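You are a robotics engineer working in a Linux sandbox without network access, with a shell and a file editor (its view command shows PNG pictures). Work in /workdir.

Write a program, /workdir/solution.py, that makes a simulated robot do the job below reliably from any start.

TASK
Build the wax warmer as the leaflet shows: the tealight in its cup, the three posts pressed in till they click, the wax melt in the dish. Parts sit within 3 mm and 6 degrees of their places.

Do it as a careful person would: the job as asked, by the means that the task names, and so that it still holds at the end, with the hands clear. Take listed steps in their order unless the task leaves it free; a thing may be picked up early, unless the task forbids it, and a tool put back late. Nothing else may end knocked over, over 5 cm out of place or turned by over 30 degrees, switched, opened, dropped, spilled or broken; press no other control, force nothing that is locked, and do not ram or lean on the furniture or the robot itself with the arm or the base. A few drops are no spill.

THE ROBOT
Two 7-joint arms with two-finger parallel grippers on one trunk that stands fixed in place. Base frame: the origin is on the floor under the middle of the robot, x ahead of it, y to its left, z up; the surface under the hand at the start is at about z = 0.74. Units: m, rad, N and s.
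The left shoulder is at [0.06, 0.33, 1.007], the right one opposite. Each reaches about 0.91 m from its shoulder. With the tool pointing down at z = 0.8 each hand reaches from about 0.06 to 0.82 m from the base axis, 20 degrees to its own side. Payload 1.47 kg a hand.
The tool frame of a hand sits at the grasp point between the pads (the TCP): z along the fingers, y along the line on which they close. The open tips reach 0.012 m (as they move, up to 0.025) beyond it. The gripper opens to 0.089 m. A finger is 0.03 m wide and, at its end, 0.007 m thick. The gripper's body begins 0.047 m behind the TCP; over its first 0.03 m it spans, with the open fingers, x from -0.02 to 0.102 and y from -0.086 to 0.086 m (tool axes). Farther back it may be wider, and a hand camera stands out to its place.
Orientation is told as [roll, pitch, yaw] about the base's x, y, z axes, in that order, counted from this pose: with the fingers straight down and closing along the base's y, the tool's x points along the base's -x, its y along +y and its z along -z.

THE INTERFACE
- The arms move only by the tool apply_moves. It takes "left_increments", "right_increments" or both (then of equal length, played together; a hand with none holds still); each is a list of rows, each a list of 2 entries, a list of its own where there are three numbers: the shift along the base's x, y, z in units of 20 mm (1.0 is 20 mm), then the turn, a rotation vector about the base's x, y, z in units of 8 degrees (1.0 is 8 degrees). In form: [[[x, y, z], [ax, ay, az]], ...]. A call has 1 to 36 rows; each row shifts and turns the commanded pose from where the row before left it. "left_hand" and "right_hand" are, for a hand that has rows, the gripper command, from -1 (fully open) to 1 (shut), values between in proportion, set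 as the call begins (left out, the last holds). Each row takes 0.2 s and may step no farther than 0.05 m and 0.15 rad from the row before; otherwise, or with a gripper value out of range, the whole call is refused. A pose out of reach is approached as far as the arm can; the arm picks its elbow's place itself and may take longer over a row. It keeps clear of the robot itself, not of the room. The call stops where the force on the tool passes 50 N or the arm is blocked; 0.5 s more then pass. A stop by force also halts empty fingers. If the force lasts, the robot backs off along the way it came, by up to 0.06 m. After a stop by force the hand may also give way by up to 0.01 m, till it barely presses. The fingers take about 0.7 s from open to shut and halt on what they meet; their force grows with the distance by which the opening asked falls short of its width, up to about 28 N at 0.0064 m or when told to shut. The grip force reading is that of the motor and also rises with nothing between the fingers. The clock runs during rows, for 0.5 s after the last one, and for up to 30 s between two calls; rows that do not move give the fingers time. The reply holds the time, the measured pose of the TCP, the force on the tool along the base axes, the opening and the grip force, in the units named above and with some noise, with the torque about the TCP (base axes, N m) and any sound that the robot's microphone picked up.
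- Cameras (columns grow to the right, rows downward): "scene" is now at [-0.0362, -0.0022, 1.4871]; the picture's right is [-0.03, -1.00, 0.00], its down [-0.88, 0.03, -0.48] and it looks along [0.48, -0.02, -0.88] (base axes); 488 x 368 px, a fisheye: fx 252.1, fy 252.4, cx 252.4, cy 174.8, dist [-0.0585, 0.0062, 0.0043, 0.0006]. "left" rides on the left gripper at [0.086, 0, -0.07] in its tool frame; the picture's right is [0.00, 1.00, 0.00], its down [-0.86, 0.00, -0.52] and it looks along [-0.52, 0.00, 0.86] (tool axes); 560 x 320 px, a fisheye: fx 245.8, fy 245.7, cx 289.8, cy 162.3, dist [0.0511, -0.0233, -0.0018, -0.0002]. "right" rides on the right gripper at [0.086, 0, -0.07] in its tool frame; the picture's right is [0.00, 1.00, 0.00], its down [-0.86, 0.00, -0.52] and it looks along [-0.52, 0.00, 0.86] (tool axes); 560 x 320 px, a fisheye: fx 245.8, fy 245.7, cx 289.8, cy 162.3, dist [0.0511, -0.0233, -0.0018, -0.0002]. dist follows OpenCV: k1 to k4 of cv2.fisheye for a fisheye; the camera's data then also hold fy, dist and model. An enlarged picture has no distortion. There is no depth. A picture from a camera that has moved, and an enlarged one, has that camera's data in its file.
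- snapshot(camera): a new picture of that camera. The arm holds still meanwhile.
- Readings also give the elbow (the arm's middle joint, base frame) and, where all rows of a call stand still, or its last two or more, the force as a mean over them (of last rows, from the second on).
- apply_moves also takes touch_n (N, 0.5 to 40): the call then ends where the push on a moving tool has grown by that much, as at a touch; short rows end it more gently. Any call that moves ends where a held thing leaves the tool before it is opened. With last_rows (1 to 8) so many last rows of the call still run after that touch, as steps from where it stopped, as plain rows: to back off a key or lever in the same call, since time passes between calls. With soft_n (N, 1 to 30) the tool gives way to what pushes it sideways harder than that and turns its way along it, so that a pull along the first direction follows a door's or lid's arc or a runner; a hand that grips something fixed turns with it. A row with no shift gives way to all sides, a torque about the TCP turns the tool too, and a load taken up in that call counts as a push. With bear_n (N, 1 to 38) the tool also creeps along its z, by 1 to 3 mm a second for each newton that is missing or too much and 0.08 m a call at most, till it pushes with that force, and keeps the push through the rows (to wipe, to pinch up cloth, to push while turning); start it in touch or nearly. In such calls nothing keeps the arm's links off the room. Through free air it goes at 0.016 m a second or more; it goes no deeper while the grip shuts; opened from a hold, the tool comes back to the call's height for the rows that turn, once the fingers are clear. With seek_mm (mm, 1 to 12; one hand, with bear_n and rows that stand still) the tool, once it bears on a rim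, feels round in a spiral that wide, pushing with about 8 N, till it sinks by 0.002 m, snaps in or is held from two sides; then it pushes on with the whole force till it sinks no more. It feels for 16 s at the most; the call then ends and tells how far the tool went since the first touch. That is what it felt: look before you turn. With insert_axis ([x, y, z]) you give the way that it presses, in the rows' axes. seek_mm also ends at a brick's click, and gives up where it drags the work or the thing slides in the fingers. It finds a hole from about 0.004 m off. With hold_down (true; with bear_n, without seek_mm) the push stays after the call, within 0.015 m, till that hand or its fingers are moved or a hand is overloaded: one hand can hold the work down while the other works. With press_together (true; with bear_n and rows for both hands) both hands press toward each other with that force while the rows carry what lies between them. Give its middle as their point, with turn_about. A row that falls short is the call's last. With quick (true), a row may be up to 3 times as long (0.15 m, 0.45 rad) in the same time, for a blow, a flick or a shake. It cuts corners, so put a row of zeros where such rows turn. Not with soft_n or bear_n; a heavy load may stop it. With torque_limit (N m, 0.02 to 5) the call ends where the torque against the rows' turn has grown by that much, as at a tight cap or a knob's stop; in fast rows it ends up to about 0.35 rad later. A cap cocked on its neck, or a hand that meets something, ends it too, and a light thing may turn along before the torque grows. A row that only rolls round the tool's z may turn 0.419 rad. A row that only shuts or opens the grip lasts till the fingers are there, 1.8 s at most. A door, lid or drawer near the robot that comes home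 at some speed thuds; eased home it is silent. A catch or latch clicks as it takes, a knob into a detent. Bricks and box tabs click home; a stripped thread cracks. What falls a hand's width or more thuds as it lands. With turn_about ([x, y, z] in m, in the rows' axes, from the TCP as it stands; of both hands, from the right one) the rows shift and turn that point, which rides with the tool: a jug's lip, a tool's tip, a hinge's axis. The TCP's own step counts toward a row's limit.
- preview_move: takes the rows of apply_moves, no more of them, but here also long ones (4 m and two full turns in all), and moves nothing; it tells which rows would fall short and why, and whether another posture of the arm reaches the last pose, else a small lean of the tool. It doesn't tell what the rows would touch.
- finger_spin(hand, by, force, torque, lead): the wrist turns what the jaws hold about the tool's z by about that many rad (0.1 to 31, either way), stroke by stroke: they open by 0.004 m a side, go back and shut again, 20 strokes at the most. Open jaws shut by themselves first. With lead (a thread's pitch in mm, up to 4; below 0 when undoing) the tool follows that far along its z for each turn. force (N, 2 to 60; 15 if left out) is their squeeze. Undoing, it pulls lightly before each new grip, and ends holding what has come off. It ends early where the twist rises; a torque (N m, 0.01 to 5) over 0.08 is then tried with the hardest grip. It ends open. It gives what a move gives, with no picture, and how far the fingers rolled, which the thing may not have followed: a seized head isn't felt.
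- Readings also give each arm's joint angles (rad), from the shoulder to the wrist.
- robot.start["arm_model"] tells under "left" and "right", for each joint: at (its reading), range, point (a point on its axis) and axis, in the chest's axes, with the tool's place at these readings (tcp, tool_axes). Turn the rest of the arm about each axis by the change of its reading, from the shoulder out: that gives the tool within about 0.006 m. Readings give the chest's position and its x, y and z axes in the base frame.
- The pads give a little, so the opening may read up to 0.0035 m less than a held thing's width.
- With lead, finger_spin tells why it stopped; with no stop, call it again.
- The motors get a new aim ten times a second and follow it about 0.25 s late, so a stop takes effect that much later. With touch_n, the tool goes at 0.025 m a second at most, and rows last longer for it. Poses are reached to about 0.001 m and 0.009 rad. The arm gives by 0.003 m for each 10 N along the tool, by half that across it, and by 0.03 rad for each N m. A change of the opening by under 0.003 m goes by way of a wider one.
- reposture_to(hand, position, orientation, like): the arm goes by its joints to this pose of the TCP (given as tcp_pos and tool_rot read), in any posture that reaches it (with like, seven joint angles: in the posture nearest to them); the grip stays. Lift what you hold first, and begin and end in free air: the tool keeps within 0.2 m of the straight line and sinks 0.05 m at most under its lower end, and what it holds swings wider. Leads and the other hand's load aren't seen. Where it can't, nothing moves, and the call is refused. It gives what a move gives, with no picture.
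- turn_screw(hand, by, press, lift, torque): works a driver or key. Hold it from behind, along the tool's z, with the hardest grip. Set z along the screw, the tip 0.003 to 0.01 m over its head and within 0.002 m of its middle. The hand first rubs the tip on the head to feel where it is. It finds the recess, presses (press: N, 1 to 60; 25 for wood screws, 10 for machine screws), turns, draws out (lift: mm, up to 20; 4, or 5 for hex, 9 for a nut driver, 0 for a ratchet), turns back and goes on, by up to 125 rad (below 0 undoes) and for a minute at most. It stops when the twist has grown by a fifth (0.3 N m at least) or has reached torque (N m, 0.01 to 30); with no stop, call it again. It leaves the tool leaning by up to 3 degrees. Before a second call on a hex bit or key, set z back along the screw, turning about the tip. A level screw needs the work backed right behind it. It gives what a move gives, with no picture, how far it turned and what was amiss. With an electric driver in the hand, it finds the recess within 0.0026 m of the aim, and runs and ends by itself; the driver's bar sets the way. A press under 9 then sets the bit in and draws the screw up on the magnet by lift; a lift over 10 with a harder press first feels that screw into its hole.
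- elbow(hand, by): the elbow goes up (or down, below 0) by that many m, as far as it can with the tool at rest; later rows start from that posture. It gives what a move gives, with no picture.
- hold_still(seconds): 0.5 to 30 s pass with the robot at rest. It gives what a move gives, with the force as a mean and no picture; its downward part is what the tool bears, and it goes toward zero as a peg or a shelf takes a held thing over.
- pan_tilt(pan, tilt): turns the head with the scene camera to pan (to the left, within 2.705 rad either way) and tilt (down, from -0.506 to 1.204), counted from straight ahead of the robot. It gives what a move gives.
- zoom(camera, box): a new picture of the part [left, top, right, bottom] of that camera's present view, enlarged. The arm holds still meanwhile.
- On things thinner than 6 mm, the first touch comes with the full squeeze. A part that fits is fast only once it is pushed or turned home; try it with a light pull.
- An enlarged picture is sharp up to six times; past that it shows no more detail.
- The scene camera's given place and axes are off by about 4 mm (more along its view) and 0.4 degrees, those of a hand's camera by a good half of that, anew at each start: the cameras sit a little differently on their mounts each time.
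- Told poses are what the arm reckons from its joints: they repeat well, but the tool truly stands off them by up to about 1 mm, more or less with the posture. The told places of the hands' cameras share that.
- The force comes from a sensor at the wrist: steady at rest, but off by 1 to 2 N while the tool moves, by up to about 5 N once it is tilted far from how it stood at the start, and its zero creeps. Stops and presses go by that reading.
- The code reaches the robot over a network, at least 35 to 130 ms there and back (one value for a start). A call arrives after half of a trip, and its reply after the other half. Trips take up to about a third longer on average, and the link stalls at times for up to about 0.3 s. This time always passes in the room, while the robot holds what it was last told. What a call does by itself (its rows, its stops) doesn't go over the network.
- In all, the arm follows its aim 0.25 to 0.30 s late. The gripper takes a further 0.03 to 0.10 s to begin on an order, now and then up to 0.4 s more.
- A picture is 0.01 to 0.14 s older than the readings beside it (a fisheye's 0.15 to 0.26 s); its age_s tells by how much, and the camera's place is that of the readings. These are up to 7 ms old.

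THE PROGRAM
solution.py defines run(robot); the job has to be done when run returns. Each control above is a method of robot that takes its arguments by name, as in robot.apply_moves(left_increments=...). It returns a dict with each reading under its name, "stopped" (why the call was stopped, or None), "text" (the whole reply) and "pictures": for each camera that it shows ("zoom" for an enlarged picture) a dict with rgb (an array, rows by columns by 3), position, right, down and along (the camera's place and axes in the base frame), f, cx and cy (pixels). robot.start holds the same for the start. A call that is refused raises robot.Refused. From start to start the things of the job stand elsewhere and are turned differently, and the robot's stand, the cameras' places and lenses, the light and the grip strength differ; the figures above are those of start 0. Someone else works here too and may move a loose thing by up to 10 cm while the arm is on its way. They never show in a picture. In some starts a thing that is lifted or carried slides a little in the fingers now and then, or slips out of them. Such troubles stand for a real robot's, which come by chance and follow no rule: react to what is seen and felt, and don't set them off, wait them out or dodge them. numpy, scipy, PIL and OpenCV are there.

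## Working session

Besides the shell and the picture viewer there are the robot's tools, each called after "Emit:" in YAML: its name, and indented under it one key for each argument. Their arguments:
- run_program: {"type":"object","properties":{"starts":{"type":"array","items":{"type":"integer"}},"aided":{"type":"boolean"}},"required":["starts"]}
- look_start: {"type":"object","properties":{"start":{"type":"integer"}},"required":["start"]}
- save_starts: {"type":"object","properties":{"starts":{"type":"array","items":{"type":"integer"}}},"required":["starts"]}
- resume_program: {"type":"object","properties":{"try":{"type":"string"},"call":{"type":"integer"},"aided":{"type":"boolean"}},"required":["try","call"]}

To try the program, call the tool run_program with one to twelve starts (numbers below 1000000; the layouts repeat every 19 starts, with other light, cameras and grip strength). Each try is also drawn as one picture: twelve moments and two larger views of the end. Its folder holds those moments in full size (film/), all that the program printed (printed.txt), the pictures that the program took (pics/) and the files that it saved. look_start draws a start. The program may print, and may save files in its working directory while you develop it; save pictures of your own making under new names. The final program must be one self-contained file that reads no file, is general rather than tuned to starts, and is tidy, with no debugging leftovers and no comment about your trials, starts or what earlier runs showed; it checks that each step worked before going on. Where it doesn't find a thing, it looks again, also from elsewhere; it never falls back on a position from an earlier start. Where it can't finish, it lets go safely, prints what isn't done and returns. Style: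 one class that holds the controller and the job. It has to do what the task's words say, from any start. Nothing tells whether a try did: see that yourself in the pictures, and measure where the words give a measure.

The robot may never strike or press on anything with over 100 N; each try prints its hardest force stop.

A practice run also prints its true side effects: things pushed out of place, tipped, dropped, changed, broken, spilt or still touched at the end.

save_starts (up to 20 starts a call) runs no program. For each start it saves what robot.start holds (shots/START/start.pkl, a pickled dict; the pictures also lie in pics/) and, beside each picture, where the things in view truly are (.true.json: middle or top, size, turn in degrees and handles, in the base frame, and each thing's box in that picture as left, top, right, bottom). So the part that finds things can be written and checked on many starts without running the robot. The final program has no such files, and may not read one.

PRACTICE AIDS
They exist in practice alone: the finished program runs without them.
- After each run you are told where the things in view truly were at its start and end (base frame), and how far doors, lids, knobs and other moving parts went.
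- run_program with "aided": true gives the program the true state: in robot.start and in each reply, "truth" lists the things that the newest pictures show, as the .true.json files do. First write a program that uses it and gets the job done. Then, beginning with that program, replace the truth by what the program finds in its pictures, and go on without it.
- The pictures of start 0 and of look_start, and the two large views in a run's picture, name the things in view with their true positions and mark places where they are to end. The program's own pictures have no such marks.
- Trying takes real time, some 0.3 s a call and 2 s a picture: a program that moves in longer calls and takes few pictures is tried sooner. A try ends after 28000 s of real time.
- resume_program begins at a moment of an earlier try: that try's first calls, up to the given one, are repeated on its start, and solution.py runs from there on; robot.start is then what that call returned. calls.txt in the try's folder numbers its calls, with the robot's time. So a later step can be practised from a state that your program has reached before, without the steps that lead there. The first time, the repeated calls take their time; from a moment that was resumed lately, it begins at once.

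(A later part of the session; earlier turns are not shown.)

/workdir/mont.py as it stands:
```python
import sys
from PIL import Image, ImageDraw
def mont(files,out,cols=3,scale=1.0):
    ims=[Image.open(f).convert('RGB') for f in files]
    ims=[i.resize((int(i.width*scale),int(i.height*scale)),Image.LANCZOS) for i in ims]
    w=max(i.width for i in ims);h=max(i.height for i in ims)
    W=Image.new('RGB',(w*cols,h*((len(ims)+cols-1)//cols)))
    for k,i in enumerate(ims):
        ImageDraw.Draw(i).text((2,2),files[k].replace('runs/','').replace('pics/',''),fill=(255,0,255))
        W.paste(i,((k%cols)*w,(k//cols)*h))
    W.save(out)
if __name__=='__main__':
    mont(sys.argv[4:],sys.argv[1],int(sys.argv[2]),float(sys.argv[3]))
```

View /workdir/pics/m.png

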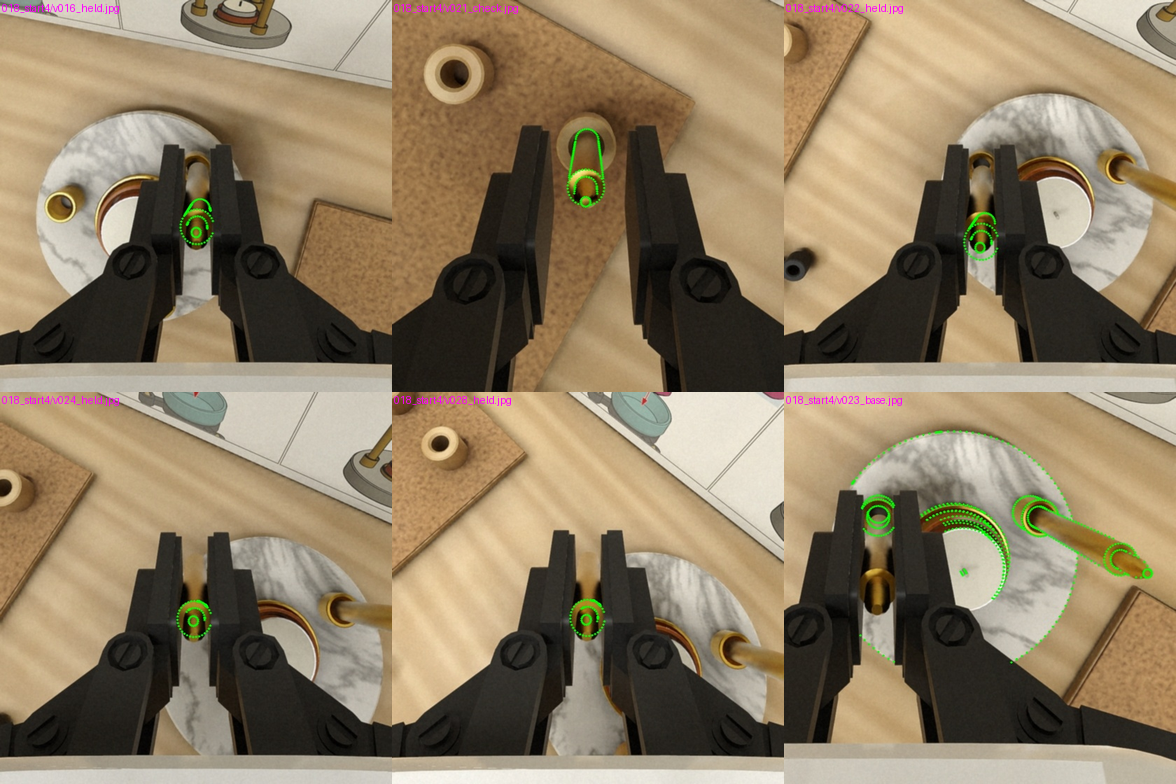

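```bash
cd /workdir && for s in 2 9 18; do echo == $s; grep -E "held|down|SETBACK|plan|heard" runs/018_start$s/log.txt | sed -E 's/ +/ /g' | cut -c1-190; done
```

```text
== 2
60s c25 plan right True 1 1.4 lean 15 15 cost 0.0
70s c32 held 0.71 0.71 [ 0.3 0.1 -0.5] [0.4 0.1 0. ] [ 0.2 0.1 -0.5] [0.4 0.2 0.1] | err [-0.3 -0.2 0.1] tilt 0.4 0 v004
75s c35 down True gap 1.7 short -0.2 [0.0, 0.0, -0.4]
93s c48 plan right True 1 1.2 lean 14 15 cost 0.0
103s c55 held 0.51 0.51 [-0.7 -0.4 0.1] [ 0.4 -0.3 0. ] [-0.7 -0.4 0.1] [ 0.5 -0.3 0.1] | err [-0.3 0. -0.5] tilt 0.7 1 v010
107s c58 down True gap 4.6 short -0.1 [0.1, -0.2, -0.4]
128s c71 plan left True 1 1.1 lean 16 15 cost 0.0
142s c78 held 0.47 0.44 [-0.2 0.1 0.4] [ 0. 0.1 -0. ] [ 4.4 -2.1 -1.8] [-2.1 -4.2 0.1] | err [ 1.1 0.5 -3.2] tilt 5.0 0 v016
146s c81 down False gap 0.0 short 9.2 [-0.7, -0.9, -0.9]
149s c83 held 0.47 0.5 [-0.3 0.1 0.3] [ 0.3 0.5 -0. ] [-0.2 0.1 0.7] [ 0.4 0.6 -0. ] | err [ 0.7 0.9 -0.1] tilt 0.8 1 v018
155s c86 heard snap
155s c86 down False gap 0.0 short -1.2 snap [-1.4, -1.1, 0.0]
173s c99 plan left True 1 1.5 lean 15 15 cost 0.0
186s c106 held 0.58 0.58 [0. 0.1 0.1] [ 0.1 0. -0. ] [-0. 0.1 0.4] [0.2 0.1 0. ] | err [0.3 1.1 0.3] tilt 0.3 1 v024
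191s c109 heard snap
191s c109 down False gap 0.0 short -1.0 snap [-0.8, -1.0, 0.0]
210s c122 plan left True 1 0.7 lean 1 0 cost 0.0
222s c129 held 0.6 0.6 [ 1. -0.6 0.3] [-0. 0.1 -0. ] [ 1.1 -0.7 0.5] [ 0.1 0.2 -0. ] | err [0.4 1. 0.7] tilt 0.1 0 v030
228s c132 heard snap
228s c132 down False gap 0.0 short -0.5 snap [0.6, -0.8, -2.2]
248s c145 plan left True 1 1.7 lean 15 15 cost 0.0
262s c152 held 0.52 0.53 [-0.2 0.3 0.4] [ 0.2 0.1 -0.2] [-0.2 0.4 0.6] [ 1.1 0.5 -0.2] | err [0.9 1.3 1.3] tilt 1.1 0 yaw -0.2 v036
268s c155 down True gap 0.0 short 0.2 [-1.1, -0.6, 2.2]
287s c168 plan right True 1 6.6 lean 40 40 cost 0.0
302s c175 held 0.7 0.71 [-0.3 -0.4 -0.9] [ 0.7 -0.5 -0. ] [-0.3 -0.4 -0.9] [ 0.9 -0.5 0.1] | err [-0.1 -0.2 -0.8] tilt 1.1 1 v042
309s c178 down True gap 0.0 short -0.3 [0.2, 0.7, 2.2]
326s c191 plan right True 10 4.1 lean 20 15 cost 0.0
331s c195 SETBACK the melt has moved
345s c203 plan right True 13 1.5 lean 15 15 cost 0.0
359s c211 SETBACK stopped in row 14 (right hand): the held thing left the tool; the commanded pose is now the measured one
372s c219 plan right True 1 1.3 lean 15 15 cost 0.0
385s c226 held 0.56 0.59 [-0.3 0.2 -0.6] [ 0.5 -0.3 -0.4] [-1.2 -0.4 1.1] [-10.6 19.1 -0.5] | err [2.1 2.1 1.4] tilt 21.7 1 yaw 5.0 v052
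390s c229 down True gap 7.9 short -0.2 [0.1, 0.4, -0.2]
== 9
58s c25 plan right True 1 3.6 lean 17 40 cost 0.0
70s c32 held 0.62 0.62 [ 0.1 -0. -0.3] [ 0.1 -0.1 0. ] [ 0.1 -0. -0.3] [ 0.1 -0.2 -0. ] | err [ 0.6 -1.4 -0.8] tilt 0.4 0 v004
74s c35 down True gap 1.7 short -0.0 [0.2, -0.1, -0.2]
93s c48 plan right True 1 2.3 lean 6 30 cost 0.0
103s c55 held 0.69 0.69 [ 0.2 0.5 -0. ] [ 0.1 0.4 -0. ] [ 0.2 0.5 -0. ] [0.1 0.4 0.1] | err [-0. -1.9 -0.3] tilt 0.4 0 v010
107s c58 down True gap 4.6 short -0.4 [0.2, 0.1, -0.2]
129s c71 plan left True 1 2.9 lean 15 15 cost 0.0
143s c78 held 0.71 0.73 [ 0.5 -0.5 0.2] [-0. 0.1 -0. ] [ 0.6 -0.5 0.4] [ 0. 0.1 -0. ] | err [-0.1 0.9 -0.1] tilt 0.1 0 v016
149s c81 heard snap
149s c81 down False gap 0.0 short -0.7 snap [0.1, -0.2, -0.9]
168s c94 plan left True 1 1.2 lean 15 15 cost 0.0
179s c101 held 0.58 0.6 [-0.7 0.3 0.6] [ 0.3 0.6 -0. ] [-0.5 0.2 1.4] [ 0.5 0.9 -0. ] | err [0.7 1.5 0. ] tilt 0.7 1 v022
183s c104 down False gap 0.0 short 9.3 [-0.2, 0.1, -1.0]
186s c106 held 0.6 0.62 [-0.1 0. 0.3] [0.2 0.2 0. ] [ 0.1 -0. 0.9] [0.3 0.4 0. ] | err [ 0. 1.1 -0.2] tilt 0.4 0 v024
192s c109 heard snap
192s c109 down False gap 0.0 short -1.4 snap [0.0, -0.1, 0.3]
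210s c122 plan left True 1 1.6 lean 15 15 cost 0.0
223s c129 held 0.46 0.46 [-0.3 0.3 0.3] [-0.1 -0.2 0. ] [-0.2 0.2 0.6] [-0. -0.2 0. ] | err [-0.2 1.5 -0.2] tilt 0.3 0 v030
228s c132 down False gap 0.0 short 9.2 [-0.2, -0.2, -1.0]
231s c134 held 0.48 0.47 [-0. 0.1 0.2] [0.2 0.2 0. ] [ 0.1 -0. 0.6] [ 0.3 0.3 -0. ] | err [ 0.1 1.4 -0. ] tilt 0.8 1 v032
237s c137 heard snap
237s c137 down False gap 0.0 short -1.0 snap [0.1, -0.6, 0.2]
258s c150 plan left True 5 5.8 lean 27 30 cost 0.0
274s c157 held 0.72 0.72 [-0.1 0. -0.2] [-0. 0.1 -0.3] [-0.2 0. -0.3] [-0. 0.2 -0.3] | err [0.9 1.2 0.9] tilt 0.2 1 yaw 0.1 v038
280s c160 down True gap 0.0 short 0.0 [-0.3, -0.8, 2.3]
300s c173 plan right True 3 1.2 lean 0 0 cost 0.0
313s c180 held 0.7 0.7 [-1. -0.6 -0.5] [-0.1 0.1 -0. ] [-1. -0.6 -0.6] [-0.2 0.2 -0. ] | err [ 0.9 -1.3 -0. ] tilt 0.3 0 v044
320s c183 down True gap 0.0 short -0.4 [-0.2, -0.4, 2.4]
335s c196 plan right True 1 1.0 lean 0 0 cost 0.0
347s c203 held 0.7 0.7 [-0.3 -0.3 0. ] [-0.3 0.4 -0.1] [-0.3 -0.3 0.1] [-0.3 0.5 -0.1] | err [ 0.2 -0.9 -0.4] tilt 0.4 0 yaw 0.1 v050
352s c206 down True gap 8.7 short 0.4 [-0.1, 0.0, 0.2]
== 18
69s c25 plan right True 19 3.8 lean 17 15 cost 0.0
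81s c32 held 0.76 0.76 [-0.2 -0.4 -1.1] [-0.6 -0.7 -0. ] [-0.2 -0.5 -1.1] [-0.7 -0.7 -0.1] | err [-0.5 -0.5 -0.6] tilt 1.3 1 v004
86s c35 down True gap 1.4 short 0.4 [-0.1, -0.1, -0.2]
105s c48 plan right True 1 1.3 lean 14 15 cost 0.0
109s c52 SETBACK the tealight has moved
126s c60 plan right True 1 1.3 lean 14 15 cost 0.0
138s c67 held 0.53 0.53 [-0.4 -0.4 -0.7] [-0.4 -0.6 -0. ] [-0.4 -0.4 -0.7] [-0.5 -0.6 -0.1] | err [-0.7 -0.3 -0.5] tilt 1.2 1 v012
143s c70 down True gap 4.1 short -0.2 [0.3, -0.3, -0.2]
162s c83 plan left True 1 3.8 lean 30 30 cost 0.0
173s c90 held 0.46 0.47 [ 0.7 -0.5 0.1] [-0.3 -0.3 0. ] [-16.3 16.2 6. ] [10.8 12.8 0.2] | err [-6.8 8.4 4.6] tilt 16.2 1 v018
178s c93 heard snap
178s c93 down False gap 0.0 short -0.4 snap [0.2, -0.4, -2.0]
195s c106 plan left True 1 2.2 lean 16 15 cost 0.0
207s c113 held 0.5 0.52 [-0.2 0.1 0.6] [-0.2 -0.1 0. ] [ 0.1 -0.1 1.5] [-0.1 0.2 -0. ] | err [-0. 0.7 -0.2] tilt 0.5 1 v024
212s c116 down False gap 0.0 short 8.8 [-0.7, -0.4, -1.1]
216s c118 held 0.51 0.46 [-0.1 0.1 0.6] [ 0.3 0.6 -0. ] [ 6.1 -2. -2.4] [-1.8 -5.2 0. ] | err [ 1.1 0.6 -4.2] tilt 6.2 1 v026
222s c121 heard snap
222s c121 down True gap 0.0 short -1.7 snap [-5.8, 3.6, 4.3]
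243s c134 plan left True 1 1.4 lean 16 15 cost 0.0
255s c141 held 0.52 0.53 [-0.1 -0. 0.2] [ 0.1 0.4 -0. ] [-0.1 -0. 0.3] [ 0.2 0.5 -0. ] | err [-0.2 1.1 0.6] tilt 0.6 1 v032
262s c144 heard snap
262s c144 down False gap 0.0 short -0.5 snap [0.2, -0.5, -2.2]
282s c157 plan right True 2 3.9 lean 15 15 cost 0.0
296s c164 held 0.64 0.64 [0. 0. 0.] [-0.2 0.1 0.4] [ 0. -0. 0.] [-0.5 0.1 0.4] | err [ 0.1 -1.3 -0.1] tilt 0.7 0 yaw -0.3 v038
303s c167 down True gap 0.0 short 0.1 [-0.6, 0.2, 2.3]
323s c180 plan right True 8 1.8 lean 15 15 cost 0.0
336s c187 held 0.72 0.72 [-0.6 -0.3 -1.5] [ 0.4 -0.6 0. ] [-0.6 -0.3 -1.5] [ 0.4 -0.6 0. ] | err [ 0.2 -1.3 -0.5] tilt 1.0 1 v044
343s c190 down True gap 0.0 short -0.2 [-0.3, 0.1, 2.5]
362s c203 plan right True 1 1.9 lean 15 15 cost 0.0
374s c210 held 0.79 0.64 [ 0.1 -0.1 -0.5] [-0.1 -0.2 -0.1] [-0.7 -0.5 1.5] [-9.6 20.1 -0.1] | err [1.9 0.5 1.2] tilt 22.5 0 yaw 0.3 v050
379s c213 down True gap 8.1 short 0.2 [-0.2, 0.6, -0.8]
```

```bash
cd /workdir && tail -14 runs/018_start2/log.txt | sed -E 's/ +/ /g' | cut -c1-190; grep -E "held|SETBACK|down" runs/017_start17/log.txt | sed -E 's/ +/ /g' | cut -c1-190; python mont.py pics/m.png 4 0.6 runs/018_start2/v051* runs/018_start2/v052* runs/018_start2/v053* runs/018_start2/v055*
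```

```text
345s c203 plan right True 13 1.5 lean 15 15 cost 0.0
348s c205 check 0.71 | err [ 0.2 -0.1 0.4] tilt 0.3 0 yaw 0.5 v049
350s c207 grip 0.0328 28.0 [ 0.3 -0.2 0.4]
359s c211 SETBACK stopped in row 14 (right hand): the held thing left the tool; the commanded pose is now the measured one
366s c217 spot melt 0.77 | err [0.5 1.1 0.4] tilt 1.5 0 yaw 18.7
371s c219 inspect right melt 0.68 | err [0.3 0.1 0.2] tilt 0.3 0 yaw 0.6 v050
372s c219 plan right True 1 1.3 lean 15 15 cost 0.0
374s c221 check 0.75 | err [-0. 0.5 0.5] tilt 0.3 0 yaw 0.1 v051
378s c223 grip 0.034 27.4 [0.5 0.2 0.6]
385s c226 held 0.56 0.59 [-0.3 0.2 -0.6] [ 0.5 -0.3 -0.4] [-1.2 -0.4 1.1] [-10.6 19.1 -0.5] | err [2.1 2.1 1.4] tilt 21.7 1 yaw 5.0 v052
386s c227 base 0.47 | err [-0.1 0.8 0.2] tilt 0.2 0 yaw -0.5 v053
390s c229 down True gap 7.9 short -0.2 [0.1, 0.4, -0.2]
395s c233 base 0.5 | err [-0.2 0.4 -0.4] tilt 0.3 0 yaw -0.2 v054
396s c234 seated 0.75 [-0.1 1.7 0.7] 1.3 | err [-0. -0.6 0.8] tilt 1.0 0 yaw -0.8 v055
54s c29 SETBACK the cup has moved
83s c44 held 0.78 0.78 [ 0.1 -0. 0.8] [0. 0.2 0. ] [ 0.1 -0. 0.8] [0. 0.2 0. ] | err [ 0. 0.5 -0.2] tilt 0.4 0 v006
83s c44 held | err [ 0. 0.5 -0.2] tilt 0.4 0
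88s c47 down False gap 0.0 short 0.5 [0.1, 0.8, 0.3]
115s c68 SETBACK stopped in row 8 (right hand): the held thing left the tool; the commanded pose is now the measured one
139s c83 held 0.27 0.44 [ 1. 1.6 -3.7] [1.7 0.2 0. ] [-0.3 -0.2 -6.1] [-0.7 1.2 -0. ] | err [ 0.3 0.1 -0.7] tilt 1.3 1 v014
139s c83 held | err [ 0.3 0.1 -0.7] tilt 1.3 1
143s c86 down False gap 0.0 short -0.2 [0.0, 0.6, 0.6]
171s c106 held 0.64 0.65 [ 1.1 -1. 0.8] [-0.1 -0.1 -0. ] [ 1.4 -1.1 1.2] [0.1 0.1 0. ] | err [ 0.8 -1. 0.8] tilt 0.5 0 v020
171s c106 held | err [ 0.4 -0.7 0.3] tilt 0.3 0
176s c109 down False gap 0.0 short -0.4 snap [-1.2, 1.3, 0.0]
209s c129 held 0.66 0.66 [ 1.6 -1.2 0. ] [-0. -0.2 0. ] [ 1.5 -1.1 -0.2] [-0.1 -0.3 0. ] | err [ 0.3 -0.6 0.6] tilt 0.2 0 v026
209s c129 held | err [ 0.5 -0.7 0.8] tilt 0.1 0
216s c132 down False gap 0.0 short 0.1 snap [0.5, 0.1, -2.1]
246s c152 held 0.63 0.66 [ 0.8 -0.6 0.9] [-0.1 -0.4 -0. ] [ 1.1 -0.8 1.4] [ 0. -0.1 0. ] | err [ 0.4 -1.4 0.6] tilt 0.2 0 v032
246s c152 held | err [-0.1 -1. 0.1] tilt 0.4 0
252s c155 down False gap 0.0 short -0.8 snap [-1.6, 1.1, 0.7]
285s c175 held 0.68 0.68 [-0.3 -0.4 -0.1] [-0.2 -0.2 -0.1] [-0.3 -0.4 -0.1] [-0.2 -0.2 -0.1] | err [0.3 0.7 0. ] tilt 0.3 1 yaw -0.1 v038
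285s c175 held | err [0.3 0.7 0. ] tilt 0.3 1 yaw -0.1
291s c178 down False gap 0.0 short 0.4 [-0.2, 0.2, 0.1]
322s c198 held 0.73 0.73 [-0.3 -0.4 -0.2] [-0.2 -0.1 0. ] [-0.3 -0.4 -0.2] [-0.2 -0.1 0. ] | err [ 0.2 0.2 -0.5] tilt 0.1 0 v044
322s c198 held | err [ 0.3 0.2 -0.5] tilt 0.1 0
328s c201 down False gap 0.0 short -0.1 [-0.1, 0.3, 0.4]
361s c221 held 0.61 0.68 [-0.3 -0.5 0.3] [0.2 0.1 0.2] [-0.4 -0.5 0.2] [-0.2 0.2 5.8] | err [-0.3 0.3 -1. ] tilt 0.2 1 yaw -4.4 v050
361s c221 held | err [-0.3 0.3 -1. ] tilt 0.2 1 yaw -4.4
366s c224 held 0.68 0.69 [0. 0. 0.1] [0.1 0. 0.3] [0.1 0.1 0.1] [-0. -0.1 3.3] | err [ 0. 0.3 -0.8] tilt 0.1 1 yaw -1.8 v052
366s c224 held | err [-0. 0.2 -0.9] tilt 0.3 1 yaw -4.8
372s c227 down True gap 8.8 short -0.1 [-0.3, 0.4, 0.3]
```

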